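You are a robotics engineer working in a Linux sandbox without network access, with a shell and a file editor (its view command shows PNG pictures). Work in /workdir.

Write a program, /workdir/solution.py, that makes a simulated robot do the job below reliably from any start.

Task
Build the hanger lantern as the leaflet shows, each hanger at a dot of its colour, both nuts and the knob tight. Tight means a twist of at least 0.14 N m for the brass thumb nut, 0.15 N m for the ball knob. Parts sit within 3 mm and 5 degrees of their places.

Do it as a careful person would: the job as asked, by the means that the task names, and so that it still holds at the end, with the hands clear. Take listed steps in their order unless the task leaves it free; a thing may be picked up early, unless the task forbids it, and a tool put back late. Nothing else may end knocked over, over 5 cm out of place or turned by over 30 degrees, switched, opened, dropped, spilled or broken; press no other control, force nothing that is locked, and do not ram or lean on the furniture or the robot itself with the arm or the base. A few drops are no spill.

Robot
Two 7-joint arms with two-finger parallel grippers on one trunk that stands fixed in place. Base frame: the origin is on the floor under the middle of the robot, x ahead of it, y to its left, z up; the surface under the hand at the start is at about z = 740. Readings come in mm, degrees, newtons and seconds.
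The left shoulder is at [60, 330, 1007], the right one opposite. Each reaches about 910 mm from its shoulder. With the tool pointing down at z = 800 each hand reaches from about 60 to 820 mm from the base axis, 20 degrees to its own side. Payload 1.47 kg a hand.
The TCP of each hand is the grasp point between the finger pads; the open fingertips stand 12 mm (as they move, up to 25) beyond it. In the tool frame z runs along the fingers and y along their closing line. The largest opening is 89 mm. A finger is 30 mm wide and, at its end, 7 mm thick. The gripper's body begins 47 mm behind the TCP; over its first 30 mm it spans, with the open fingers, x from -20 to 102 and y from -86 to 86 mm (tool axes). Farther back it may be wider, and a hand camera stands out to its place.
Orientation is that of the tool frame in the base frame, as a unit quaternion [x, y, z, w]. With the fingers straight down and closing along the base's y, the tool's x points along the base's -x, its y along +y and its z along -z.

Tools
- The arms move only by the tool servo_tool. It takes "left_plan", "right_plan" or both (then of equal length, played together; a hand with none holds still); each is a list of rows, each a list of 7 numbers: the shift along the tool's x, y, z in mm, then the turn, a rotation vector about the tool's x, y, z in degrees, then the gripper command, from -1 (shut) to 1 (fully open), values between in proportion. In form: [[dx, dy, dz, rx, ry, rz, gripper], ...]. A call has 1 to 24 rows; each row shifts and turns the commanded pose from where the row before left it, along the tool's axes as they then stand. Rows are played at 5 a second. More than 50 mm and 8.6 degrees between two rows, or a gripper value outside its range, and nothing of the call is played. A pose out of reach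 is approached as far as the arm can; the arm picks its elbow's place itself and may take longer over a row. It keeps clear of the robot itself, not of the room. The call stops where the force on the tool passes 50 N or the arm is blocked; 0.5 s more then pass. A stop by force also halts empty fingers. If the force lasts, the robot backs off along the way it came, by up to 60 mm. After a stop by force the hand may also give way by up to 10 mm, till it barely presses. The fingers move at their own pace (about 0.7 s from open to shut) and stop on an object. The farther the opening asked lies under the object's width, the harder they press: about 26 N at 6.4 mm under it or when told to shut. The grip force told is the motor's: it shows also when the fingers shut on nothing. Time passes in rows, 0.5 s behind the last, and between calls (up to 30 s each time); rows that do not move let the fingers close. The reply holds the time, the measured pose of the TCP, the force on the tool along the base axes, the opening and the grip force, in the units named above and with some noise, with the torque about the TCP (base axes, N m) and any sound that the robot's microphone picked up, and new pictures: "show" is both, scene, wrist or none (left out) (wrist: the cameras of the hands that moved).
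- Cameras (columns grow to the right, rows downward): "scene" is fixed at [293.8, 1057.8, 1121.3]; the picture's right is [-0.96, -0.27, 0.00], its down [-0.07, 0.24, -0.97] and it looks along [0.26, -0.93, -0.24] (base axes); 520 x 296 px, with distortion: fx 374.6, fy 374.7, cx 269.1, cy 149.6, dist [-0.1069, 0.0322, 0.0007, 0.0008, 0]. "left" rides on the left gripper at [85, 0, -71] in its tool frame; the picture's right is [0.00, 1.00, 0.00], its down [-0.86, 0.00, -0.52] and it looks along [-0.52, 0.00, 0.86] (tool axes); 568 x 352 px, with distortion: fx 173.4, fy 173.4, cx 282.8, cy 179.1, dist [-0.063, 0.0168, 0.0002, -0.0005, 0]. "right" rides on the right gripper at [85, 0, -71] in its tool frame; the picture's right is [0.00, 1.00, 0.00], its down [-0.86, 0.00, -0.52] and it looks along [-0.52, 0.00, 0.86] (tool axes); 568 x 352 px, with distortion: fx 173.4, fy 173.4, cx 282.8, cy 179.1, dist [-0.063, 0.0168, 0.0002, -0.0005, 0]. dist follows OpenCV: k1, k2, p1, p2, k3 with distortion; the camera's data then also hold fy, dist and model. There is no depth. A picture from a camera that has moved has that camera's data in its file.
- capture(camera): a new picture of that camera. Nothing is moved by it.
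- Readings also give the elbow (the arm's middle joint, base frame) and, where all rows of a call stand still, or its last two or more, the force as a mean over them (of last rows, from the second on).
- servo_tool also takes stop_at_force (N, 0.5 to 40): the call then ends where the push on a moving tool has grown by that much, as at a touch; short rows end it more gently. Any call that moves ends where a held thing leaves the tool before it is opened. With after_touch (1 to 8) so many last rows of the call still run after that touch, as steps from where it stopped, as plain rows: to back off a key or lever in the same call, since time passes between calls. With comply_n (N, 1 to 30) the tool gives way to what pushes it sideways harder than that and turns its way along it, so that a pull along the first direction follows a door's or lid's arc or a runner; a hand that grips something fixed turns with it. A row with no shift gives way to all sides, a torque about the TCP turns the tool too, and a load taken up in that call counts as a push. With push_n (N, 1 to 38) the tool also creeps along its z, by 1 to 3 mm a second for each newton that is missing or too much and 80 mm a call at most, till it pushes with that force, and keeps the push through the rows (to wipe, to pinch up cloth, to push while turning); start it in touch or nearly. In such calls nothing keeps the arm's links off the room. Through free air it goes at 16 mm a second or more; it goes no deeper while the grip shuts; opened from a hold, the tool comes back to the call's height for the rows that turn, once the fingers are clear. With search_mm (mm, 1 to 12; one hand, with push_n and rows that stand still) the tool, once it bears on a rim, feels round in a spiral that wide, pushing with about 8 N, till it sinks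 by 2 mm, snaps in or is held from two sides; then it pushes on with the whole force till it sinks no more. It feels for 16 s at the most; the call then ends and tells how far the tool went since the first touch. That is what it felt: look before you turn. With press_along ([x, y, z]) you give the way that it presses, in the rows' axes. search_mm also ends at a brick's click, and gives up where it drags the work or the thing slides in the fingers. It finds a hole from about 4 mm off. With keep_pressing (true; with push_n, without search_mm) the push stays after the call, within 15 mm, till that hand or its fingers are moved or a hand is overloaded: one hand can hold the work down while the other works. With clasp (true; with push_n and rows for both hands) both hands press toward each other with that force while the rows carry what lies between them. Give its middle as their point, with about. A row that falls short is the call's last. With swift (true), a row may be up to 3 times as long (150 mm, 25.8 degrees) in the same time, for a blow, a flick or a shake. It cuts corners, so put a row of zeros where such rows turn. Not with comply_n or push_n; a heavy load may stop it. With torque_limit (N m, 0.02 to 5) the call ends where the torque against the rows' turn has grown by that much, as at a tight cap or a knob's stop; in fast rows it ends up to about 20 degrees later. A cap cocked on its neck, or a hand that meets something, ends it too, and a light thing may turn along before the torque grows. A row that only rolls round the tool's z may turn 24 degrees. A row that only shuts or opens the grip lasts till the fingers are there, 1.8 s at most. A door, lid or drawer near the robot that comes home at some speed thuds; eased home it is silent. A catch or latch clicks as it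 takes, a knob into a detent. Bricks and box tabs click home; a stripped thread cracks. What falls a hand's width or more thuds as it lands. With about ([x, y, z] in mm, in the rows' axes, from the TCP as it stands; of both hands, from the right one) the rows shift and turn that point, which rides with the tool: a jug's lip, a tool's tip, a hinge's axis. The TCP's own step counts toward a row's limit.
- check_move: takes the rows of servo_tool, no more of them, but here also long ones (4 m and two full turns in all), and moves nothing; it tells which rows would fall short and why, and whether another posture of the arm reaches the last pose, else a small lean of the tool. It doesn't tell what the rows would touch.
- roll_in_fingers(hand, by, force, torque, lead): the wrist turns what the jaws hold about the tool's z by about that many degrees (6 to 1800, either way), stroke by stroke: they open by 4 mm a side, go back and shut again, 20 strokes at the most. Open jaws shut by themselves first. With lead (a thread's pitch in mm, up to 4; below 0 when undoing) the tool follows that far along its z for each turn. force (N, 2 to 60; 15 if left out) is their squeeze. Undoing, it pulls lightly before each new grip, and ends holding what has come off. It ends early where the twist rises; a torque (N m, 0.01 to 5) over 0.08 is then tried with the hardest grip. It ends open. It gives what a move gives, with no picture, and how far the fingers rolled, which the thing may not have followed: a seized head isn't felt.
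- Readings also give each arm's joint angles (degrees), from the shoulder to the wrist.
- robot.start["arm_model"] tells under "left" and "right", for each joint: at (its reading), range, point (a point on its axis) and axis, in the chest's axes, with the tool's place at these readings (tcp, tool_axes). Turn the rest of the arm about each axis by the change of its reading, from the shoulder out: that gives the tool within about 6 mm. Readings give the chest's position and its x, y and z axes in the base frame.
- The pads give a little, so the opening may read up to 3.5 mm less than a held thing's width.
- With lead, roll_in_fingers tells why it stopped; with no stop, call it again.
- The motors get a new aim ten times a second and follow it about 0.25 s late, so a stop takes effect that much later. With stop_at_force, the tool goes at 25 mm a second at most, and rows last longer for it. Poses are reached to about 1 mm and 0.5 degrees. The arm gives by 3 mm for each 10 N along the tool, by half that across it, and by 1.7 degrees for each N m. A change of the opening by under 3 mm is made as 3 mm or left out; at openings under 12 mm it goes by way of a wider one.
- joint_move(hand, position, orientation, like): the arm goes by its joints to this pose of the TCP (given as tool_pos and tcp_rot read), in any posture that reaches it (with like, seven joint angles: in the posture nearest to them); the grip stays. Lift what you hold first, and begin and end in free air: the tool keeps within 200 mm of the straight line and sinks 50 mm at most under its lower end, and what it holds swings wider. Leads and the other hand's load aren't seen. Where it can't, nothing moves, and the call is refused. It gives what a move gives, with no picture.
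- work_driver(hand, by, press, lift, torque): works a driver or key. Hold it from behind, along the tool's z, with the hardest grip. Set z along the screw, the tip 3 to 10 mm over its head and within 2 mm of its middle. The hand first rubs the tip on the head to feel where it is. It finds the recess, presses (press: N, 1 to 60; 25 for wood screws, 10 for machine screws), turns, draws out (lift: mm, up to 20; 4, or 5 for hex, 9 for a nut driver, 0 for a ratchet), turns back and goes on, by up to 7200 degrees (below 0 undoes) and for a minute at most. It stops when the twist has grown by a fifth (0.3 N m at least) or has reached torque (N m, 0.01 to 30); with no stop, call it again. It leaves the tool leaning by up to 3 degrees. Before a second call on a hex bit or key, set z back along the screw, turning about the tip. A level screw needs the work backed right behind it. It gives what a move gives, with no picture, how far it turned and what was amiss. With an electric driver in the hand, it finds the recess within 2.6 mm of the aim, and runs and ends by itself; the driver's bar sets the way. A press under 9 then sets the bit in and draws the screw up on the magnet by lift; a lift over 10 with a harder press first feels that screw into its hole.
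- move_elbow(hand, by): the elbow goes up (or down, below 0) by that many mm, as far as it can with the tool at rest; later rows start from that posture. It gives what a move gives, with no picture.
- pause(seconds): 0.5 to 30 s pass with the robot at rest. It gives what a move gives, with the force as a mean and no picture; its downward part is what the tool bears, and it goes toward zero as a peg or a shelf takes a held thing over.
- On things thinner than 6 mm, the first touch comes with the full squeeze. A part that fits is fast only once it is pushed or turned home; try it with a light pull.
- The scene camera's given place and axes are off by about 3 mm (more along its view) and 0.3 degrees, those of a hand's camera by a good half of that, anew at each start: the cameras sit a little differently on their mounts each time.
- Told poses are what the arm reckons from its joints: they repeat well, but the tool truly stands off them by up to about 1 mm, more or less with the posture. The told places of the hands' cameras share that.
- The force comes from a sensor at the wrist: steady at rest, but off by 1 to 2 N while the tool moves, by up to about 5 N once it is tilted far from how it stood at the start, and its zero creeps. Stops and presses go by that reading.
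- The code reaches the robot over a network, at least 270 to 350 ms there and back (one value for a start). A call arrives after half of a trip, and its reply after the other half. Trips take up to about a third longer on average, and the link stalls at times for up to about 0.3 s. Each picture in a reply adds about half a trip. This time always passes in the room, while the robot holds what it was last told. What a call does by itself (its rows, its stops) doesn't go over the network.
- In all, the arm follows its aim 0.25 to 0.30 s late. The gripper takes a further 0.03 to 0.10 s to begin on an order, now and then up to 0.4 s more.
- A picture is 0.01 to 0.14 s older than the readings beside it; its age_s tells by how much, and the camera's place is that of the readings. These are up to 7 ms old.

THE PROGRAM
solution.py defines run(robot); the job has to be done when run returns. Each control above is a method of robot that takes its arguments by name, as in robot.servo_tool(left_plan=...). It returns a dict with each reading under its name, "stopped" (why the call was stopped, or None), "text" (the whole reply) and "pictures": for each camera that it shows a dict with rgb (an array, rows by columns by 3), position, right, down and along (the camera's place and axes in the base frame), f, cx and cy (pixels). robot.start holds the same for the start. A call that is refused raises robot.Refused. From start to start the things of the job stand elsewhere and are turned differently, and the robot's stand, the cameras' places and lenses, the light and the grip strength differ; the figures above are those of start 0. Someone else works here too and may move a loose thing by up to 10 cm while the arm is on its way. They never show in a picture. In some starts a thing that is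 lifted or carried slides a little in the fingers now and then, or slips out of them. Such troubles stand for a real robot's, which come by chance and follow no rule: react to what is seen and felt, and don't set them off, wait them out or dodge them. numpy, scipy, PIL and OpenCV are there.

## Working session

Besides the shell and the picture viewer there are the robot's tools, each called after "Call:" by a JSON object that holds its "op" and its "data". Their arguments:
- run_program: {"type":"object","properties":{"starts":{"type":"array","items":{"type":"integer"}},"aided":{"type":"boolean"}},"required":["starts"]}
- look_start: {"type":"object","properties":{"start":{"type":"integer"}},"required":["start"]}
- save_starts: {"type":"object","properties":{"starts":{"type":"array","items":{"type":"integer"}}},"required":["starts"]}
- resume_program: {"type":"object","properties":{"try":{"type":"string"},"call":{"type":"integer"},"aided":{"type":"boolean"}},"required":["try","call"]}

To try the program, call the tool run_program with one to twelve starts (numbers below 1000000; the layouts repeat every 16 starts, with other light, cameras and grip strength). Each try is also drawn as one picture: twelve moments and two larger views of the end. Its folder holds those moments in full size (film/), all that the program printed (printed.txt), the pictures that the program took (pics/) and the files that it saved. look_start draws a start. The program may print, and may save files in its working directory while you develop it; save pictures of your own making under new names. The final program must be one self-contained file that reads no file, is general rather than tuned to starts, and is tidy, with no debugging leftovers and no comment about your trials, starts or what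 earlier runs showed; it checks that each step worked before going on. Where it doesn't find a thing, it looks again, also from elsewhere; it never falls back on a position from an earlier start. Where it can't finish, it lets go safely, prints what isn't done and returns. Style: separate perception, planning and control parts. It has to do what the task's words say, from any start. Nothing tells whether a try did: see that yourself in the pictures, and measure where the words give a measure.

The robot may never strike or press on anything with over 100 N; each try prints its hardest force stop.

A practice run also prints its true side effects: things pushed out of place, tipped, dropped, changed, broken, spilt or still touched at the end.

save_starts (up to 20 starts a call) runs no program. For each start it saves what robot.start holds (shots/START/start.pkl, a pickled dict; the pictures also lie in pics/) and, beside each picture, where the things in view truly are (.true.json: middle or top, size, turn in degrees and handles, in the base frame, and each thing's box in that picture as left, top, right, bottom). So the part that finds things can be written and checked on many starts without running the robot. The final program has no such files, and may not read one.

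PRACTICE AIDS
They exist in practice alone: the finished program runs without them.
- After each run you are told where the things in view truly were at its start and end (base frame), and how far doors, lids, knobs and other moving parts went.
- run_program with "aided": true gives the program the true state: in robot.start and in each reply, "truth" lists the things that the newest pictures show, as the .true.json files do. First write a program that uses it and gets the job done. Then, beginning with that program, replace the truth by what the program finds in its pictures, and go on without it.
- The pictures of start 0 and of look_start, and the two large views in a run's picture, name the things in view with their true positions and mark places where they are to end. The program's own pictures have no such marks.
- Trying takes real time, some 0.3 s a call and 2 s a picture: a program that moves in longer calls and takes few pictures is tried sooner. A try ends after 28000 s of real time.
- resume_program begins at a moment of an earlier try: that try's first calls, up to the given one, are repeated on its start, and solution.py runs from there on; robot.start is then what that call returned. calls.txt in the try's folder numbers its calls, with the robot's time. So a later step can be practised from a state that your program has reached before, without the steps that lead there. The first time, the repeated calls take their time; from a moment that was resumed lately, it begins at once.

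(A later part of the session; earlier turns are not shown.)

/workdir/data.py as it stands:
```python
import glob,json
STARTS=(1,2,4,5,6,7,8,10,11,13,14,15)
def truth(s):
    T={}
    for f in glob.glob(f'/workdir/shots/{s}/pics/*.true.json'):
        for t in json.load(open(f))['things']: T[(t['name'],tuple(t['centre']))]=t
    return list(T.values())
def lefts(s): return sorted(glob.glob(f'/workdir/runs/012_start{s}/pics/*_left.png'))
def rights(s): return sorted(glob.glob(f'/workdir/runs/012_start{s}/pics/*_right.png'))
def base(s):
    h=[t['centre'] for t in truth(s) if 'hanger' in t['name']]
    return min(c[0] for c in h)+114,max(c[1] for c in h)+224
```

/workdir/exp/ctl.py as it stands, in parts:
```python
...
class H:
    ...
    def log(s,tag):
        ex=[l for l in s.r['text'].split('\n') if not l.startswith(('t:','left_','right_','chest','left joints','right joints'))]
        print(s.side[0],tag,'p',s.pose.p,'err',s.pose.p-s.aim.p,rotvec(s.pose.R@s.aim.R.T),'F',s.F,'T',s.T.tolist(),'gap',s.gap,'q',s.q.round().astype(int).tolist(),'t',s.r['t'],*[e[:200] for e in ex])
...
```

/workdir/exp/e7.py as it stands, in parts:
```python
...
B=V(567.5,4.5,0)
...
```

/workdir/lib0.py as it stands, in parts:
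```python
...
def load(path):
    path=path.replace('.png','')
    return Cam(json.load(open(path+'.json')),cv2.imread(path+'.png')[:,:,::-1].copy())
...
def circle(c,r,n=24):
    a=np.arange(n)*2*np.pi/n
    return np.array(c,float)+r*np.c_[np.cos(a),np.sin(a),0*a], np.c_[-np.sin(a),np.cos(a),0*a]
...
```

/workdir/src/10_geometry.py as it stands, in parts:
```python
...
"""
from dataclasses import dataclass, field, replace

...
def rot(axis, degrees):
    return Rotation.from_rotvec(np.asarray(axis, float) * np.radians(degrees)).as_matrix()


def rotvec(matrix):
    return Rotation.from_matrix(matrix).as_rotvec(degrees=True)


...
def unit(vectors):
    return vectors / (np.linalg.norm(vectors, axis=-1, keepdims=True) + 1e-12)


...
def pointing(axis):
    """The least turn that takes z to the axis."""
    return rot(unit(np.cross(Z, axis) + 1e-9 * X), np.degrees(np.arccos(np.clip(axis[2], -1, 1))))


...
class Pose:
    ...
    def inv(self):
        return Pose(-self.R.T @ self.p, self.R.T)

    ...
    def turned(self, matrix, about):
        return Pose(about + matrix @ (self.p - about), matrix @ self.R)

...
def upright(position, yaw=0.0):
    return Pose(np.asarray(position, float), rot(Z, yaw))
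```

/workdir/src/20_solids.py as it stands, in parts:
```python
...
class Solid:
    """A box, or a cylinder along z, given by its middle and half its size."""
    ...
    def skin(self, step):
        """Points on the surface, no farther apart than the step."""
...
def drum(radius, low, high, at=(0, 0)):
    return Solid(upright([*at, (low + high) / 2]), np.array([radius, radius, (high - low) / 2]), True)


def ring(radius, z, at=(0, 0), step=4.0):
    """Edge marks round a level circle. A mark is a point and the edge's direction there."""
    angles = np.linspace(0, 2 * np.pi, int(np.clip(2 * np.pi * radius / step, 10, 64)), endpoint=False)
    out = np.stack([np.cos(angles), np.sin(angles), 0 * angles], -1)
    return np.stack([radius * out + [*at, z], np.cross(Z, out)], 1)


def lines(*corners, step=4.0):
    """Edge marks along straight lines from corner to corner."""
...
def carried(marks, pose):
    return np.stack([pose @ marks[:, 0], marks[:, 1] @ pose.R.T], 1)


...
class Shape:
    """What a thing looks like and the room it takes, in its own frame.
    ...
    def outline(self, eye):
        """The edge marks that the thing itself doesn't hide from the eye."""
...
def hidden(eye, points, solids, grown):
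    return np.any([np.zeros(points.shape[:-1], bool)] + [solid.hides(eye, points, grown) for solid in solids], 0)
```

View /workdir/v/a.png

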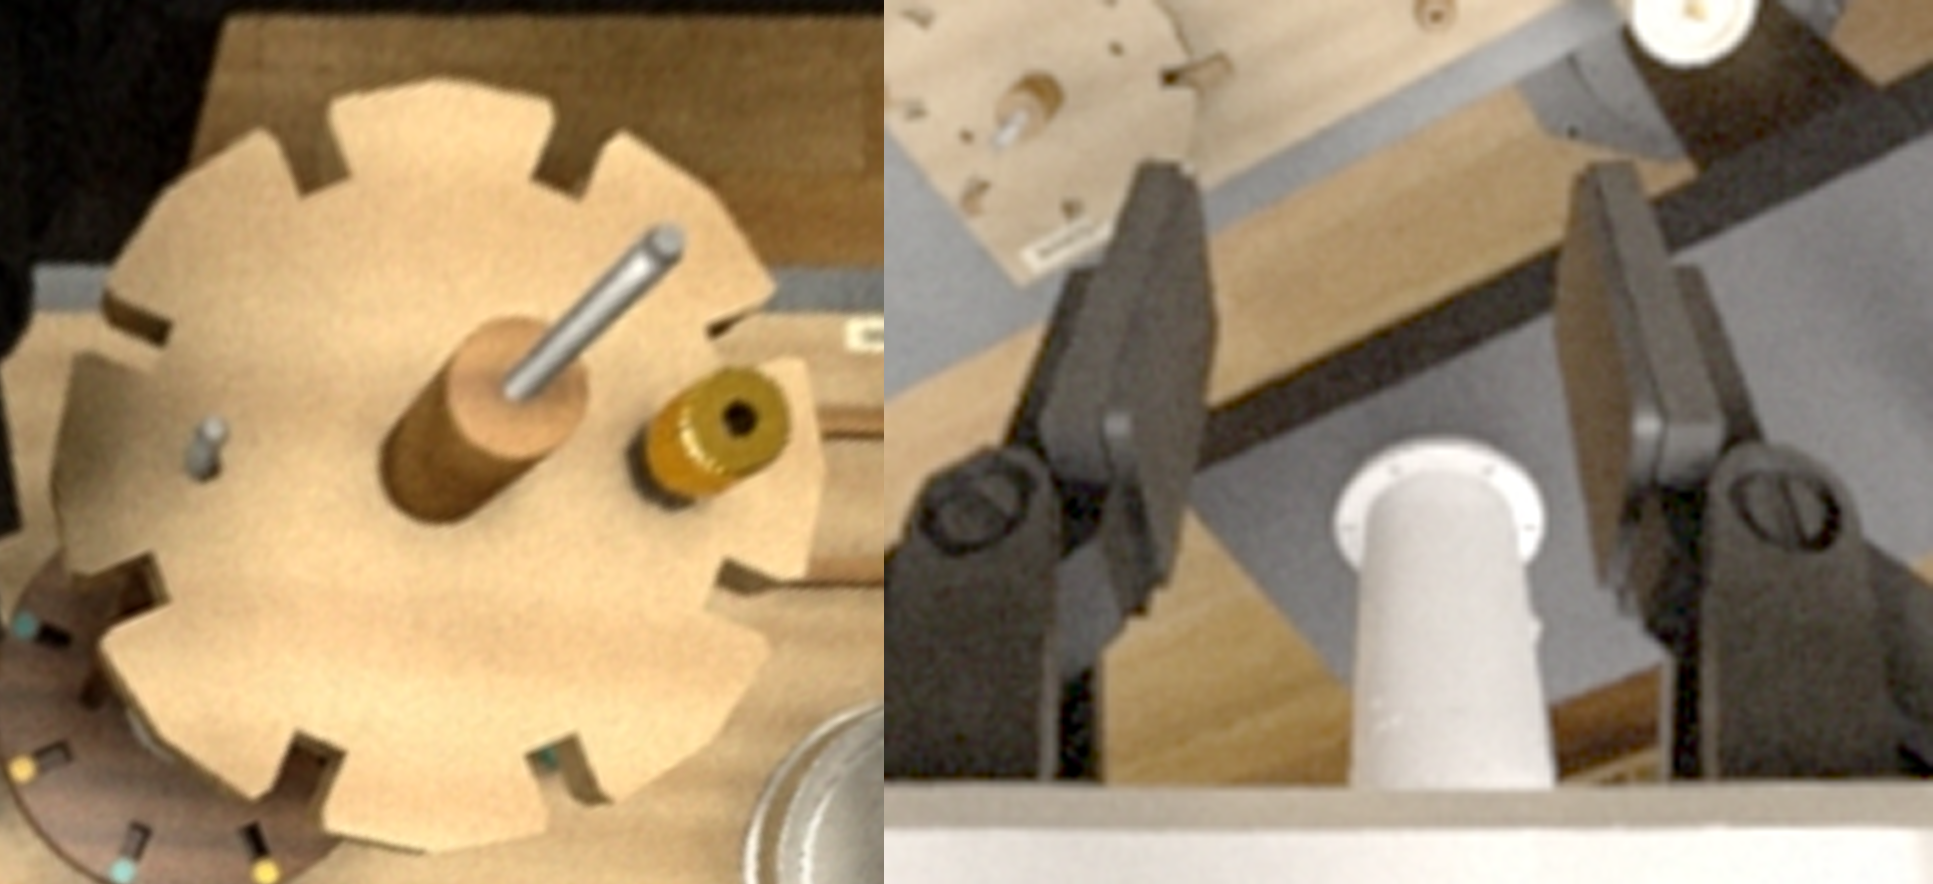

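```bash
cd /workdir; cat > src/25_parts.py <<'E'


# ======================================================================================================
# The kit and the gripper. A part's origin is the middle of its underside.
# ======================================================================================================

STATIONS = 22.5 + 45 * np.arange(8)
POST_PLACES = (-46.0, 46.0)
BASE_TOP, POST_TOP, ROD_TIP = 28.0, 206.0, 242.0
DISC_SEAT, DISC_TOP, HUB_TOP, STUD_TIP = 222.0, 8.0, 33.0, 66.0
HANGER_RADIUS, HANGER_SEAT, HANGER_LENGTH = 67.5, 4.0, 250.0
DOT_RADIUS = 82.0


def round_about(marks):
    return np.concatenate([carried(marks, upright(0 * Z, angle)) for angle in STATIONS])


def hanger_shape():
    def mirrored(points):
        return points + [(x, HANGER_LENGTH - z) for x, z in points[::-1]]

    def on_faces(points):
        return [lines(*[(x, y, z) for x, z in points], step=8) for y in (-5, 5)]

    def strut(a, b, width):
        a, b = np.insert(a, 1, 0.0), np.insert(b, 1, 0.0)
        return Solid(Pose((a + b) / 2, pointing(unit(b - a))), np.array([width / 2, 5, np.linalg.norm(b - a) / 2]))

    edges = on_faces(mirrored([(7.5, 2), (7.5, 23), (61, 96), (84, 119)])) + on_faces(mirrored([(-1, 32), (52, 122)]))
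    bulk = [box((52, 78), (-5, 5), (113, 137)), box((78, 84), (-5, 5), (119, 131))]
    for end, inward in ((0, 1), (HANGER_LENGTH, -1)):
        edges += on_faces([(-7.5, end + 2 * inward), (-7.5, end + 30 * inward)])
        edges.append(lines(*[(x, y, end) for x, y in ((-5.5, -3), (5.5, -3), (5.5, 3), (-5.5, 3), (-5.5, -3))]))
        bulk += [box((-7.5, 7.5), (-5, 5), (end + inward, end + 30 * inward)),
                 strut((3.0, end + 27.5 * inward), (62.0, end + 116 * inward), 12)]
    return Shape(tuple(edges), (drum(3, 30, 220, at=(-4, 0)),), bulk=tuple(bulk))


BASE = Shape(
    (ring(88.5, BASE_TOP), ring(30.5, BASE_TOP), round_about(ring(4.8, BASE_TOP, at=(DOT_RADIUS, 0))),
     round_about(lines(*[(x, y, BASE_TOP) for x, y in ((76, -5.3), (59.5, -5.3), (59.5, 5.3), (76, 5.3))])),
     *[ring(5.9, POST_TOP, at=(0, y)) for y in POST_PLACES], *[ring(2, ROD_TIP, at=(0, y)) for y in POST_PLACES]),
    (*[drum(5.9, BASE_TOP, POST_TOP, at=(0, y)) for y in POST_PLACES],
     *[drum(3, POST_TOP, ROD_TIP - 2, at=(0, y)) for y in POST_PLACES]),
    bulk=(drum(88.5, 0, BASE_TOP),))
CANDLE = Shape((ring(22.3, 88), ring(18.5, 88), ring(22.3, 0)), (drum(22.3, 0, 88),), bulk=(drum(4, 88, 100),))
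SLEEVE = Shape((ring(29, 135), ring(26.5, 135), ring(29, 0)), (drum(29, 0, 135),))
BEAD = Shape((ring(3.45, 16), ring(3.45, 0)), balls=((10.5, 8, (0.5, 15.5)),), bulk=(drum(7, 0, 16), drum(10, 5, 11)))
NUT = Shape((ring(9.9, 12), ring(3.1, 12), ring(9.9, 0)), (drum(9.9, 0, 12),))
DISC = Shape(
    (round_about(lines(*[(x, y, DISC_TOP) for x, y in (
        (70.2, -29.1), (73.2, -7.5), (69, -5.3), (59.5, -5.3), (59.5, 5.3), (69, 5.3), (73.2, 7.5), (70.2, 29.1))],
        step=6)),
     ring(11.5, HUB_TOP), ring(11.5, DISC_TOP), ring(2.5, STUD_TIP)),
    (drum(11.5, DISC_TOP, HUB_TOP), drum(3, HUB_TOP, STUD_TIP)), bulk=(drum(75, 0, DISC_TOP),))
DISC_HOLES = Shape(tuple(ring(3.5, DISC_TOP, at=(0, y)) for y in POST_PLACES), bulk=DISC.posts)
HANGER = hanger_shape()
LID = Shape((ring(79, 16), ring(83.5, 0), ring(15.3, 34), ring(15.3, 16), ring(3.2, 34)), (drum(15.3, 16, 34),),
            bulk=(drum(79, 2, 16), drum(83.5, 0, 2)))
KNOB = Shape(balls=((12.5, 18.5, (9, 31)),), bulk=(drum(9, 0, 28), drum(12, 14, 23)))


def fingertip(gap):
    """How far the fingertips stand beyond the TCP."""
    return np.sqrt(55 ** 2 - (gap / 2 - 9) ** 2) - 30.0


def gripper(gap):
    """The gripper in the tool frame: fingers first, the camera's housing last."""
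    tip, inner = fingertip(gap), gap / 2
    solids = []
    for side in (-1, 1):
        solids += [box((-15, 15), side * (inner + np.array([0, 7])), (tip - 13, tip)),
                   box((-15, 15), side * (inner + np.array([0, 12])), (tip - 42, tip - 13)),
                   box((-12, 12), side * (inner + np.array([5, 24])), (tip - 60, tip - 38)),
                   box((-12, 12), (side * 10, side * (52 + 0.38 * gap)), (-70, tip - 55))]
    return solids + [box((-20, 38), (-52, 52), (-150, -47)), box((-55, -20), (-17, 17), (-117, -80)),
                     box((-38, 38), (-38, 38), (-170, -90)), box((38, 90), (-13, 13), (-130, -85)),
                     box((72, 102), (-13, 13), (-95, -62))]
E
cat > src/30_vision.py <<'E'


# ======================================================================================================
# Perception
# ======================================================================================================

@dataclass(frozen=True, eq=False)
class Lens:
    """How a camera truly sits against its told place, and its true focal length over the told one."""

    seat: Pose = upright(0 * Z)
    zoom: float = 1.0


def camera_pose(picture):
    left, _, right = np.linalg.svd(np.array([picture[axis] for axis in ("right", "down", "along")], float).T)
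    return Pose(np.array(picture["position"], float), left @ right)


def sample(image, pixels):
    pixels = pixels.astype(np.float32)
    return cv2.remap(image, pixels[..., 0], pixels[..., 1], cv2.INTER_LINEAR)


class View:
    """A hand camera's picture, with the tool's pose and the fingers' opening at that moment."""

    def __init__(self, picture, lens, mount, gap):
        self.picture, self.lens, self.gap = picture, lens, gap
        self.told = camera_pose(picture)
        self.tool = self.told @ mount.inv
        self.rgb = np.asarray(picture["rgb"], np.float32)[..., :3]
        self.light = 255 * (self.rgb / 255) ** 2.2
        self.grain = self._grain()
        self.free = self._free()

    @property
    def pose(self):
        return self.told @ self.lens.seat

    def through(self, lens):
        view = copy.copy(self)
        view.lens = lens
        return view

    def project(self, points):
        local = self.pose.inv @ points
        x, y = np.moveaxis(np.clip(local[..., :2] / np.maximum(local[..., 2:], 1e-3), -3, 3), -1, 0)
        k1, k2, p1, p2, k3 = self.picture["dist"]
        r2 = x * x + y * y
        gain = 1 + r2 * (k1 + r2 * (k2 + r2 * k3))
        u = x * gain + 2 * p1 * x * y + p2 * (r2 + 2 * x * x)
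        v = y * gain + 2 * p2 * x * y + p1 * (r2 + 2 * y * y)
        return np.stack([self.lens.zoom * self.picture["f"] * u + self.picture["cx"],
                         self.lens.zoom * self.picture["fy"] * v + self.picture["cy"]], -1)

    def _grain(self):
        """The direction of the edge at each pixel, as a doubled angle, with a length of 1 where it is clear."""
        level = cv2.GaussianBlur(200 * np.log(self.rgb + 40), (0, 0), 0.6)
        du, dv = (cv2.Scharr(level, cv2.CV_32F, *order, scale=1 / 32) for order in ((1, 0), (0, 1)))
        uu, vv, uv = (du * du).sum(-1), (dv * dv).sum(-1), (du * dv).sum(-1)
        return np.dstack([uu - vv, 2 * uv]) / (uu + vv + 7.0 ** 2)[..., None]

    def _free(self):
        """1 where the picture shows more than the gripper and its own border."""
        free = np.zeros(self.rgb.shape[:2], np.float32)
        free[4:-4, 4:-4] = 1
        for solid in gripper(self.gap)[:9]:
            points = self.tool @ solid.skin(20)
            points = points[(self.pose.inv @ points)[:, 2] > 15]
            cv2.fillConvexPoly(free, cv2.convexHull(self.project(points).round().astype(np.int32)), 0)
        return free

    def unhidden(self, marks, others):
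        solids = [solid.at(self.tool) for solid in gripper(self.gap)[:9]]
        inside = np.abs(self.project(marks[:, 0]) / self.rgb.shape[1::-1] - 0.5).max(-1) < 0.485
        return inside & ~hidden(self.pose.p, marks[:, 0], solids, 1.2) & ~hidden(self.pose.p, marks[:, 0], others, 0.3)

    def across(self, points, directions):
        """Where edge marks fall in the picture, and the unit vectors across them."""
        pixels = self.project(points)
        return pixels, unit(self.project(points + 0.1 * directions) - pixels)[..., ::-1] * [1, -1]

    def agreement(self, pixels, normals, grain):
        doubled = np.stack([normals[..., 0] ** 2 - normals[..., 1] ** 2, 2 * normals.prod(-1)], -1)
        return (sample(grain, pixels) * doubled).sum(-1)

    def snap(self, marks, reach):
        """The picture's edge nearest to each mark: its pixel, the direction across it, and how clear it is."""
        pixels, normals = self.across(marks[:, 0], marks[:, 1])
        steps = np.arange(-reach - 2, reach + 2.1, 0.25)
        line = pixels[:, None] + steps[:, None] * normals[:, None]
        profile = np.mean([sample(self.light, line + shift * normals[:, None, ::-1] * [1, -1])
                           for shift in (-0.7, 0, 0.7)], 0)
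        slope = 4 * np.linalg.norm(gaussian_filter1d(profile, 2.4, axis=1, order=1), axis=-1)
        slope /= 2.2 * (profile.mean((1, 2))[:, None] / 255 + 0.01) ** 0.545
        peaks = np.sqrt(slope) * np.exp(-0.5 * (steps / reach) ** 2) * (np.abs(steps) <= reach)
        peaks *= (slope >= np.roll(slope, 1, 1)) & (slope >= np.roll(slope, -1, 1))
        rows, best = np.arange(len(marks)), np.clip(peaks.argmax(1), 1, len(steps) - 2)
        before, top, after = (slope[rows, best + i] for i in (-1, 0, 1))
        offsets = steps[best] + 0.25 * np.clip((before - after) / (2 * (before - 2 * top + after) - 1e-9), -1, 1)
        found = pixels + offsets[:, None] * normals
        aligned = self.agreement(found[None], normals[None], self.grain)[0] > 0.1
        return found, normals, (peaks[rows, best] > 0) * aligned * np.clip((top - 2.5) / 8, 0, 1)

    def colours(self, points):
        pixels = self.project(points)[None]
        return sample(self.rgb, pixels)[0][sample(self.free, pixels)[0] > 0.99]


def visible(view, shape, pose, others=()):
    """The shape's edge marks, in its own frame, that the view can show."""
    marks = shape.outline(pose.inv @ view.pose.p)
    return marks if others is None else marks[view.unhidden(carried(marks, pose), others)]


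def nudged(pose, change):
    """The pose shifted by the first three numbers and turned about its origin by the next three."""
    return Pose(pose.p + change[:3], rot(change[3:6], 1) @ pose.R)


def adjust(scene, doubt, reaches):
    """The numbers, each near zero within its doubt, that lay scene(numbers) best on the pictures' edges.

    A scene is a list of (view, shape, pose, solids in the way); None for the last leaves out the gripper too.
    """
    doubt = np.asarray(doubt, float)
    scaled = np.zeros(len(doubt))
    for reach in reaches:
        matches = []
        for view, shape, pose, others in scene(scaled * doubt):
            marks = visible(view, shape, pose, others)
            matches.append((marks[:, 0], *view.snap(carried(marks, pose), reach)) if len(marks) else None)

        def misfit(trial):
            off = np.concatenate([np.zeros(0)] + [
                ((view.project(pose @ match[0]) - match[1]) * match[2]).sum(-1) * np.sqrt(match[3])
                for (view, _, pose, _), match in zip(scene(trial * doubt), matches) if match])
            soft = 0.2 * reach
            return np.r_[np.sign(off) * soft * np.sqrt(np.log1p((off / soft) ** 2)) / 0.4, trial]

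        scaled = least_squares(misfit, scaled, max_nfev=12).x
    return scaled * doubt


def fit(views, shape, guess, doubt, others=(), reaches=(4, 3, 2, 1.5)):
    """The pose near the guess at which the shape lies on the pictures' edges."""
    return nudged(guess, adjust(lambda change: [(view, shape, nudged(guess, change), others) for view in views],
                                doubt, reaches))


def support(views, shape, pose, others=()):
    """How much of the shape's outline the pictures show at this pose, from about 0 to 1."""
    total, count = 0.0, 5
    for view in views:
        marks = carried(visible(view, shape, pose, others), pose)
        if len(marks):
            total += view.agreement(*view.across(marks[None, :, 0], marks[None, :, 1]), view.grain).sum()
            count += len(marks)
    return total / count


def scan(views, shape, pose, span, step, blur=1.0):
    """The places round the pose, on its level and best first, where the pictures show the shape's outline."""
    tile = int(60 / step)
    count = tile * np.ceil(2 * np.broadcast_to(span, 2) / (tile * step)).astype(int)
    shifts = step * np.stack(np.meshgrid(*[np.arange(n) - (n - 1) / 2 for n in count], [0], indexing="ij"), -1)[:, :, 0]
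    total, weight = np.zeros((2, *count))
    for view in views:
        grain = cv2.GaussianBlur(view.grain, (0, 0), blur) * view.free[..., None]
        for i, j in np.ndindex(*count // tile):
            part = np.s_[i * tile:(i + 1) * tile, j * tile:(j + 1) * tile]
            middle = shifts[part].mean((0, 1))
            marks = carried(visible(view, shape, pose + middle, None), pose)
            marks = marks[np.unique(np.linspace(0, len(marks) - 1, 70).astype(int))]
            normals = view.across(marks[:, 0] + middle, marks[:, 1])[1]
            pixels = view.project(marks[:, 0] + shifts[part].reshape(-1, 1, 3))
            total[part] += view.agreement(pixels, normals, grain).mean(-1).reshape(tile, tile)
            weight[part] += sample(view.free, pixels).mean(-1).reshape(tile, tile)
    score = total / (weight + 0.4)
    peaks = np.argwhere((score == maximum_filter(score, int(16 / step))) & (score > 0.05))
    return sorted([(score[i, j], pose + shifts[i, j]) for i, j in peaks], key=lambda peak: -peak[0])
E
sed -i 's/^from dataclasses import/import copy\nfrom dataclasses import/' src/10_geometry.py
cat > dev.py <<'E'
import glob,json,sys,time
for f in sorted(glob.glob('/workdir/src/*.py')): exec(compile(open(f).read(),f,'exec'))
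from data import *
np.set_printoptions(precision=2,suppress=True,linewidth=200)
a=np.radians(31.13)
MOUNT=Pose(np.array([85,0,-71.]),np.array([[0,1,0],[-np.cos(a),0,-np.sin(a)],[-np.sin(a),0,np.cos(a)]]).T)
def V(*a): return np.array(a,float)
def pic(f):
    f=f.replace('.png','');d=json.load(open(f+'.json'));d['rgb']=cv2.imread(f+'.png')[:,:,::-1].copy();return d
def view(f,gap,lens=Lens()): return View(pic(f),lens,MOUNT,gap)
def draw(items,out='v/a.png',size=480,cols=3,pad=10):
    "items: (view,[(shape,pose,others)])"
    ims=[]
    for v,things in items:
        uv=np.concatenate([v.project(p@visible(v,s,p,o)[:,0]) for s,p,o in things])
        if not len(uv): continue
        lo=np.maximum(uv.min(0)-pad,0).astype(int);hi=np.minimum(uv.max(0)+pad,v.rgb.shape[1::-1]).astype(int)
        k=size/max(hi-lo);im=cv2.resize(v.rgb[lo[1]:hi[1],lo[0]:hi[0],::-1].astype(np.uint8),None,fx=k,fy=k,interpolation=cv2.INTER_CUBIC)
        for p in np.clip(uv,-999,999): cv2.circle(im,tuple(((p-lo+.5)*k).astype(int)),1,(255,0,255),-1)
        ims.append(cv2.copyMakeBorder(im,0,size+2-im.shape[0],0,size+2-im.shape[1],0))
    cols=min(cols,len(ims))
    while len(ims)%cols:ims.append(ims[0]*0)
    cv2.imwrite(out,np.vstack([np.hstack(ims[i:i+cols]) for i in range(0,len(ims),cols)]))
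E
cat > t1.py <<'E'
from dev import *
import pickle
A=[]
for s in range(16):
    st=pickle.load(open(f'shots/{s}/start.pkl','rb'))
    for h in ('left','right'):
        T=Pose(np.array(st[h+'_tool_pos']),Rotation.from_quat(st[h+'_tcp_rot']).as_matrix());m=T.inv@camera_pose(st['pictures'][h]);A.append([*m.p,*rotvec(MOUNT.R.T@m.R)])
print(np.mean(A,0),np.std(A,0))
items=[]
for s in (1,13):
    vs=[view(f,0) for f in lefts(s)[-4:]]
    t=time.time();g=upright([*base(s),749]);p=fit(vs[2:],BASE,g,[5,5,2,.1,.1,3]);print(p.p-g.p,p.yaw,support(vs,BASE,p),time.time()-t)
    items+=[(v,[(BASE,p,())]) for v in (vs[0],vs[2],vs[3])]
draw(items,size=620)
E
python t1.py
```

```text
[ 85.06   0.02 -70.3   -0.03   0.    -0.02] [0.3  0.29 0.29 0.05 0.06 0.06]
[0.7  4.16 0.49] 0.2473697733614549 0.8365508441126306 0.08603549003601074
[ 1.92  2.52 -7.81] 0.31997651858067966 0.8311926531250343 0.10134530067443848
```

View /workdir/v/a.png

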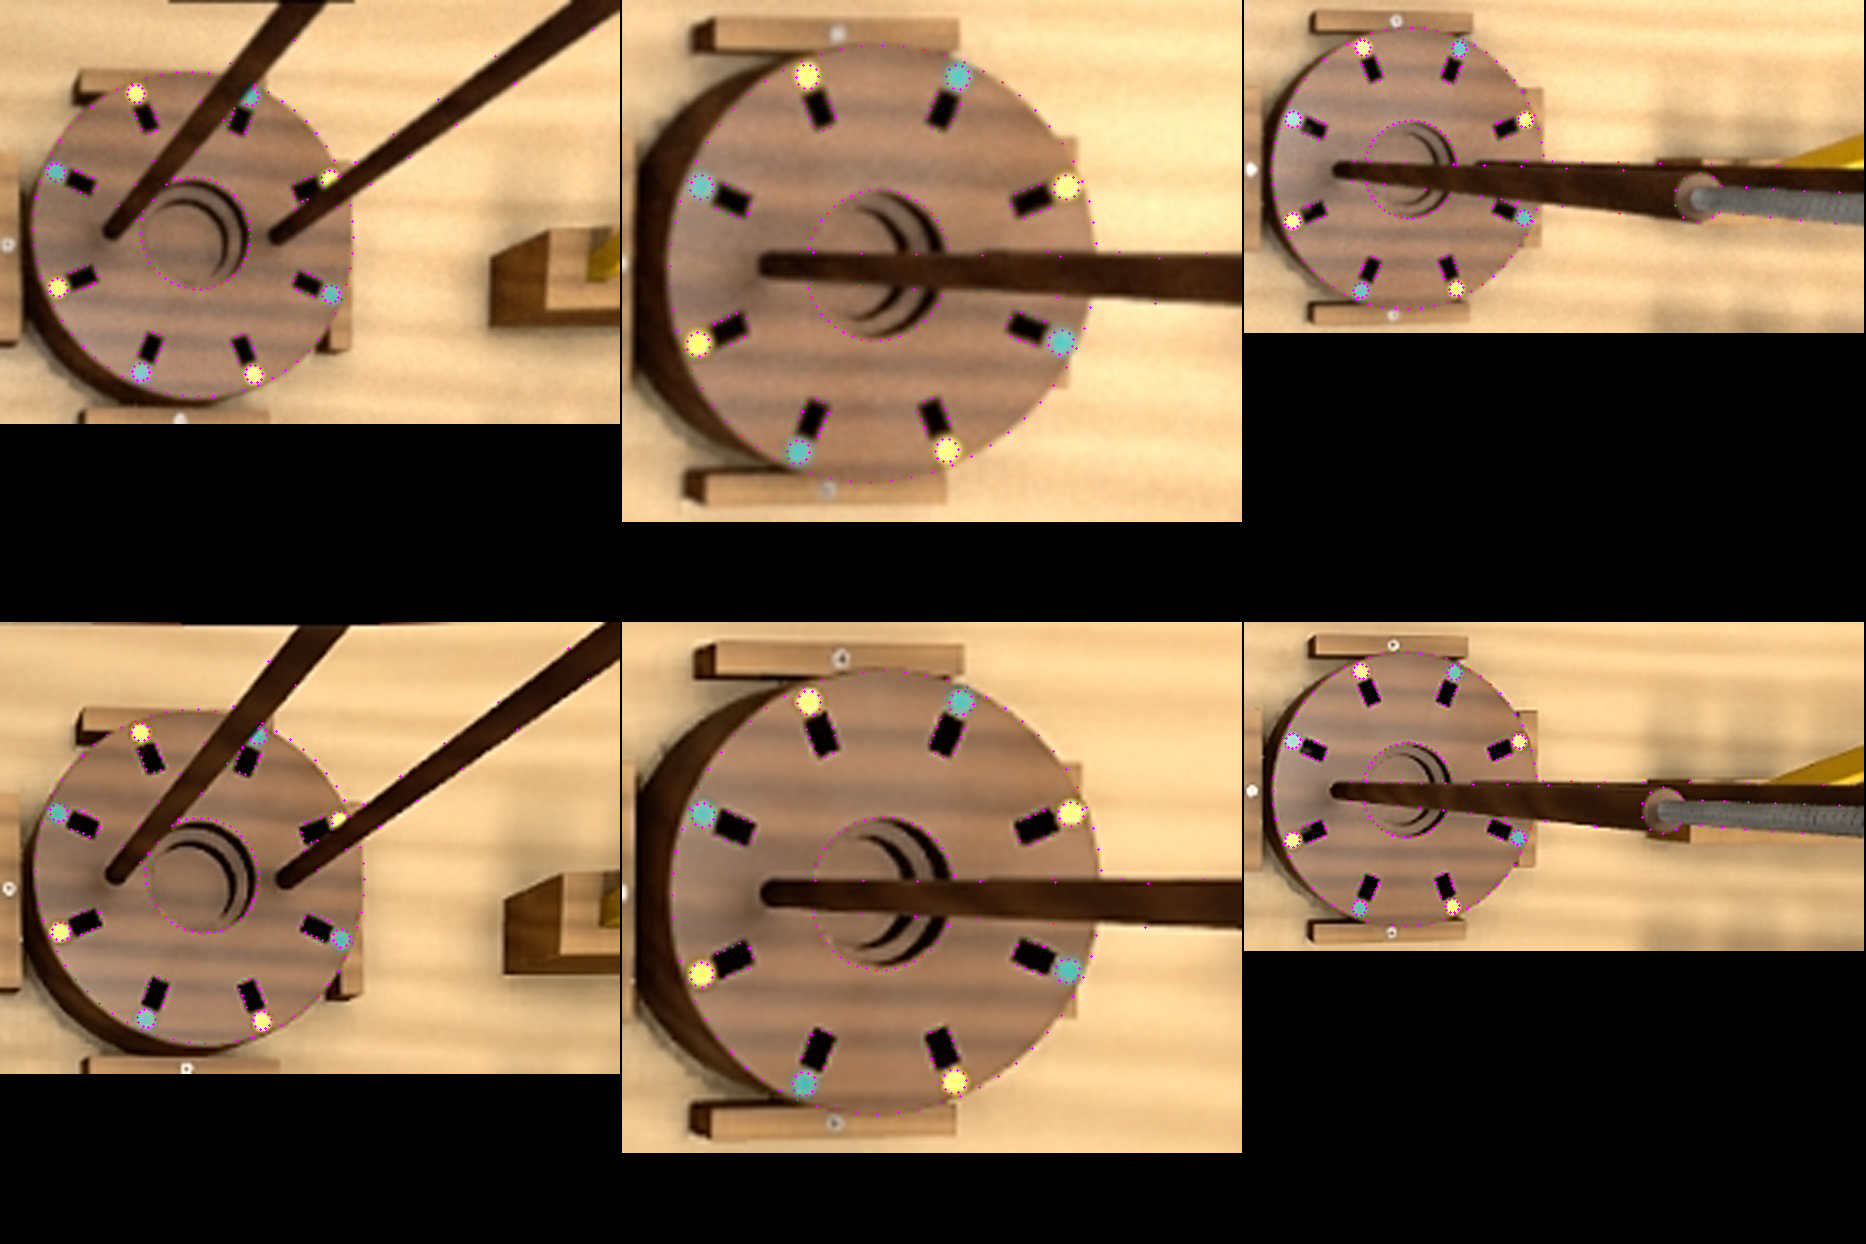

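```bash
cd /workdir; sed -i 's/85,0,-71\./85.05,0,-70.3/; s/31\.13/31.16/' dev.py; cat > t2.py <<'E'
from dev import *
# told mount consistency
for f,p in (('124',(414.9,-228.4,1043.5)),('125',(414.4,-228.8,1008.7)),('128',(414.6,-228.5,1045.1)),('130',(560.1,-133.5,1044.1)),('131',(602.1,-100.6,1044.6)),('133',(585.9,-61.2,1041.3))):
    print(view(f'runs/013_start0/pics/{f}_right',16).tool.p-p,end=' ')
print()
D=dict(xf=15,tip=0,o1=7,stepz=13,o2=12,xf2=15,padtip=1,inner=0,xb=15, R=88.5,rec=30.5,dot=4.8,dr=82,s0=59.5,sw=5.3,post=5.9,py=46,ptop=206,rod=3,tipz=242,tipr=2,ztop=28)
SIG={k:1. for k in D};SIG['py']=.001;SIG['xf']=.001;SIG['xf2']=.001
def fingers(gap,d):
    t,h=fingertip(gap)+d['tip'],gap/2;e=[]
    for s in(-1,1):
        e+=[lines((d['xf'],s*(h+2),t),(d['xf'],s*(h+6.5),t),step=1.2),lines((d['xf'],s*(h+d['o1']),t-1),(d['xf'],s*(h+d['o1']),t-12),step=2),
            lines((d['xf2'],s*(h+8),t-d['stepz']),(d['xf2'],s*(h+11.5),t-d['stepz']),step=1.2),lines((d['xf2'],s*(h+d['o2']),t-14),(d['xf2'],s*(h+d['o2']),t-30),step=2)]
        if gap>20: e+=[lines((13,s*(h+d['inner']),t-d['padtip']),(-13,s*(h+d['inner']),t-d['padtip']),step=3),lines((-d['xb'],s*(h+d['inner']),t-3),(-d['xb'],s*(h+d['inner']),t-33),step=3)]
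    return Shape(tuple(e))
def baseS(d):
    T=d['ztop'];P=(-d['py'],d['py'])
    return Shape((ring(d['R'],T),ring(d['rec'],T),round_about(ring(d['dot'],T,at=(d['dr'],0))),round_about(lines(*[(x,y,T) for x,y in((75,-d['sw']),(d['s0'],-d['sw']),(d['s0'],d['sw']),(75,d['sw']))])),*[ring(d['post'],d['ptop'],at=(0,y)) for y in P],*[ring(d['tipr'],d['tipz'],at=(0,y)) for y in P]),
      (*[drum(d['post'],T,d['ptop'],at=(0,y)) for y in P],*[drum(d['rod'],d['ptop'],d['tipz']-4,at=(0,y)) for y in P]),bulk=(drum(88,0,T),))
cams=[]
for s in STARTS:
    for fs,gaps in((lefts(s),(88.7,45.3,0,0,0,0)),(rights(s),(88.7,0,0,0,28))):
        vs=[view(f,g) for f,g in zip(fs,gaps)];n=len(vs)
        cams.append(dict(s=s,vs=vs,B=upright(V(*base(s),749)+[.3,.3,0]),x=np.zeros(13+7*n),doubt=np.r_[[1.7]*3,[.2]*3,.01,1,1,.5,1e-3,1e-3,.3,np.tile([.6,.6,.6,.06,.06,.06,.3],n)]))
def scene(c,x,d):
    x=x*c['doubt'];lens=Lens(nudged(upright(0*Z),x[:6]),1+x[6]);B=nudged(c['B'],x[7:13]);S=baseS(d);out=[]
    for i,v in enumerate(c['vs']):
        e=x[13+7*i:20+7*i];w=v.through(lens)
        out+=[(w,S,B.turned(rot(e[3:6],1),v.tool.p)+e[:3],()),(w,fingers(v.gap+(e[6] if 1<v.gap<80 else 0),d),v.tool,None)]
    return out
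def pts(sc,keep):
    return [p@s.outline(p.inv@v.pose.p)[k,0] for (v,s,p,o),k in zip(sc,keep)]
import pickle
for it,reach in enumerate((5,4,3,2,1.5,1.5)):
    K=list(D);H=np.diag([1/SIG[k]**2 for k in K]);b=np.zeros(len(K));back=[]
    for c in cams:
        sc=scene(c,c['x'],D);keep=[];M=[];local=[]
        for v,s,p,o in sc:
            m=s.outline(p.inv@v.pose.p);k=v.unhidden(carried(m,p),o) if o is not None else np.ones(len(m),bool);keep.append(k);local.append(m[k,0])
            M.append(v.snap(carried(m[k],p),reach) if k.any() else (np.zeros((0,2)),np.zeros((0,2)),np.zeros(0)))
        def res(x,d):
            sc=scene(c,x,d);return np.concatenate([((v.project(P)-m[0])*m[1]).sum(1) for (v,*_),P,m in zip(sc,pts(sc,keep),M)])
        r=res(c['x'],D);w=np.concatenate([m[2] for m in M])/(1+(r/(.2*reach))**2)/.4**2
        def col(x,d):
            try: return (res(x,d)-r)/1e-5
            except Exception: return 0*r
        A=np.array([col(c['x']+1e-5*e,D) for e in np.eye(len(c['x']))]).T
        G=np.array([col(c['x'],{**D,k:D[k]+1e-5}) for k in K]).T
        A[np.abs(A)>500]=0;G[np.abs(G)>500]=0
        N=np.linalg.inv(A.T@(A*w[:,None])+np.eye(A.shape[1]));AG=A.T@(G*w[:,None]);ar=A.T@(w*r)+c['x']
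        H+=G.T@(G*w[:,None])-AG.T@N@AG;b+=G.T@(w*r)-AG.T@N@ar;back.append((N,AG,ar));c['r']=np.median(np.abs(r[w>1]));c['sd']=np.sqrt(np.diag(N))*c['doubt']
    dd=-np.linalg.solve(H,b)*(it>0)
    for c,(N,AG,ar) in zip(cams,back): c['x']=c['x']-N@(ar+AG@dd)
    D={k:D[k]+e for k,e in zip(K,dd)}
print({k:(round(float(v),2),round(float(s),2)) for (k,v),s in zip(D.items(),np.sqrt(np.diag(np.linalg.inv(H))))})
for c in cams: print(c['s'],(c['x']*c['doubt'])[:13]*np.r_[[1]*6,100,[1]*6],round(c['r'],2),'view err',np.abs((c['x']*c['doubt'])[13:].reshape(-1,7)).max(0))
print(c['sd'][:13]);print(np.mean([(c['x']*c['doubt'])[:13] for c in cams],0))
pickle.dump({(c['s'],i%2):(c['x']*c['doubt'])[:7] for i,c in enumerate(cams)},open('lens.pkl','wb'))
sc=scene(cams[0],cams[0]['x'],D)
draw([(v,[(s,p,o)]) for v,s,p,o in (sc[1],sc[3],sc[11])],size=620)
E
time python t2.py
```

```text
[ 0.34  0.21 -0.18] [ 0.53  0.17 -0.06] [ 0.31  0.16 -0.06] [ 0.45  0.13 -0.14] [ 0.31  0.37 -0.33] [ 0.44  0.42 -0.64] 
{'xf': (15.0, 0.0), 'tip': (-1.25, 1.0), 'o1': (6.06, 0.01), 'stepz': (12.37, 0.05), 'o2': (11.55, 0.01), 'xf2': (15.0, 0.0), 'padtip': (-1.66, 0.1), 'inner': (-0.4, 0.04), 'xb': (15.58, 0.11), 'R': (89.05, 0.03), 'rec': (30.12, 0.02), 'dot': (4.77, 0.01), 'dr': (82.17, 0.03), 's0': (59.67, 0.03), 'sw': (5.27, 0.01), 'post': (5.93, 0.01), 'py': (46.0, 0.0), 'ptop': (203.6, 0.15), 'rod': (1.41, 0.02), 'tipz': (239.45, 0.16), 'tipr': (1.8, 0.04), 'ztop': (25.86, 0.2)}
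1 [ 1.04 -0.64  3.26 -0.11  0.24 -0.01  0.05  0.17  1.51  0.16 -0.   -0.    0.2 ] 0.12 view err [0.95 0.68 0.27 0.03 0.02 0.03 0.35]
1 [ 0.88 -0.67  3.44 -0.02 -0.   -0.08  0.2  -0.57  0.04 -0.39  0.   -0.    0.04] 0.12 view err [1.06 0.49 0.81 0.02 0.07 0.07 0.57]
2 [ 0.22  0.74  5.71  0.08 -0.15 -0.08 -0.04  0.34  1.27 -0.13  0.   -0.    0.01] 0.11 view err [0.9  0.56 0.52 0.03 0.06 0.02 0.37]
2 [ 0.91  1.97  3.18 -0.19 -0.02 -0.09  0.28 -0.1   0.14 -0.85  0.   -0.    0.03] 0.12 view err [0.79 0.51 0.61 0.02 0.04 0.06 0.46]
4 [-0.25  1.97  3.8  -0.04  0.28  0.11  0.04  0.51  0.75  0.29  0.   -0.   -0.03] 0.12 view err [0.89 0.55 0.98 0.04 0.09 0.03 0.16]
4 [-0.98  0.14  3.94 -0.08  0.03  0.22  0.46  0.53 -0.27 -0.49  0.   -0.   -0.08] 0.12 view err [0.6  0.67 0.42 0.02 0.05 0.07 0.52]
5 [-0.28  0.12  4.69  0.18  0.24  0.03 -0.05 -0.59  1.28 -0.13  0.   -0.   -0.01] 0.11 view err [1.   0.47 0.35 0.08 0.04 0.02 0.39]
5 [-0.98  0.8   2.84  0.01  0.07  0.22  0.05 -0.65  0.21 -0.59  0.    0.   -0.01] 0.12 view err [0.89 0.58 0.38 0.03 0.06 0.06 0.55]
6 [ 1.09 -0.03  2.94  0.17  0.32 -0.2  -0.09 -0.32  1.51  0.24  0.    0.    0.09] 0.11 view err [0.25 0.33 0.39 0.03 0.02 0.03 0.23]
6 [ 0.26 -1.25  3.84 -0.17 -0.05  0.07  0.36 -0.75  0.52 -0.7   0.   -0.    0.1 ] 0.14 view err [0.47 0.46 0.48 0.01 0.05 0.04 0.64]
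7 [-1.77  1.89  1.51 -0.11 -0.09  0.11  0.13 -0.52  0.97  0.13  0.   -0.   -0.08] 0.12 view err [0.9  0.56 0.83 0.04 0.05 0.02 0.08]
7 [-0.11 -1.22  0.56  0.19 -0.16  0.05 -0.44  0.29  0.42  0.55 -0.    0.   -0.02] 0.13 view err [0.69 0.71 0.51 0.03 0.04 0.05 0.53]
8 [ 0.5   0.12  3.72  0.04  0.19 -0.03  0.12 -0.48  1.94 -0.31  0.   -0.    0.11] 0.12 view err [0.86 0.67 0.59 0.08 0.03 0.03 0.17]
8 [ 1.18  1.06  2.55 -0.25  0.22  0.01  0.44 -0.96  0.31 -0.64  0.   -0.    0.01] 0.12 view err [0.94 0.58 0.66 0.03 0.06 0.06 0.47]
10 [-0.47  1.24  3.76  0.02  0.04 -0.12 -0.1  -0.24  1.58  0.07  0.   -0.    0.03] 0.12 view err [0.52 0.62 0.31 0.02 0.04 0.02 0.06]
10 [-0.14  1.59  3.68  0.06  0.15  0.05 -0.06 -0.15 -0.02 -0.25  0.   -0.   -0.11] 0.13 view err [0.65 0.56 0.59 0.02 0.05 0.05 0.8 ]
11 [-0.6   0.63 -0.18  0.3   0.11  0.   -0.19  0.15  0.85  0.52 -0.   -0.   -0.01] 0.12 view err [0.68 0.32 0.74 0.04 0.06 0.02 0.01]
11 [-0.36  0.78  1.22 -0.22 -0.12  0.15 -0.53  0.58  0.28  1.1  -0.   -0.    0.03] 0.13 view err [1.25 0.85 0.98 0.04 0.12 0.06 0.53]
13 [-0.38  1.11 -3.93 -0.   -0.03  0.22 -0.15 -0.73  0.92  1.18  0.    0.   -0.05] 0.18 view err [0.6  1.49 1.73 0.14 0.06 0.06 0.13]
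13 [ 0.96  0.5   2.27 -0.12  0.07  0.05  0.08 -0.12  0.4  -0.48 -0.   -0.    0.12] 0.12 view err [0.67 0.48 0.57 0.04 0.07 0.04 0.57]
14 [ 0.35  2.24  2.87 -0.04  0.05  0.17  0.12  0.18  1.59 -0.1  -0.   -0.    0.15] 0.14 view err [1.31 0.63 0.27 0.03 0.06 0.03 0.36]
14 [-0.05 -1.54  2.96  0.03 -0.09  0.17 -0.45 -0.27  0.15  0.64 -0.   -0.    0.04] 0.13 view err [0.63 0.64 0.55 0.03 0.08 0.04 0.44]
15 [-0.34  0.1   2.97 -0.05  0.25  0.11  0.02 -0.22  0.8   0.22 -0.   -0.   -0.01] 0.11 view err [1.02 0.7  0.81 0.03 0.08 0.02 0.35]
15 [ 0.1   0.08  3.07 -0.15  0.18  0.11 -0.16  0.48  0.05 -0.15 -0.   -0.    0.03] 0.12 view err [1.27 0.7  0.6  0.04 0.09 0.05 0.64]
[0.09 0.09 0.18 0.04 0.04 0.05 0.   0.38 0.34 0.31 0.   0.   0.07]
[ 0.03  0.49  2.69 -0.02  0.07  0.05  0.   -0.14  0.72 -0.    0.   -0.    0.02]
real	1m56.863s
user	2m10.717s
sys	0m1.008s
```

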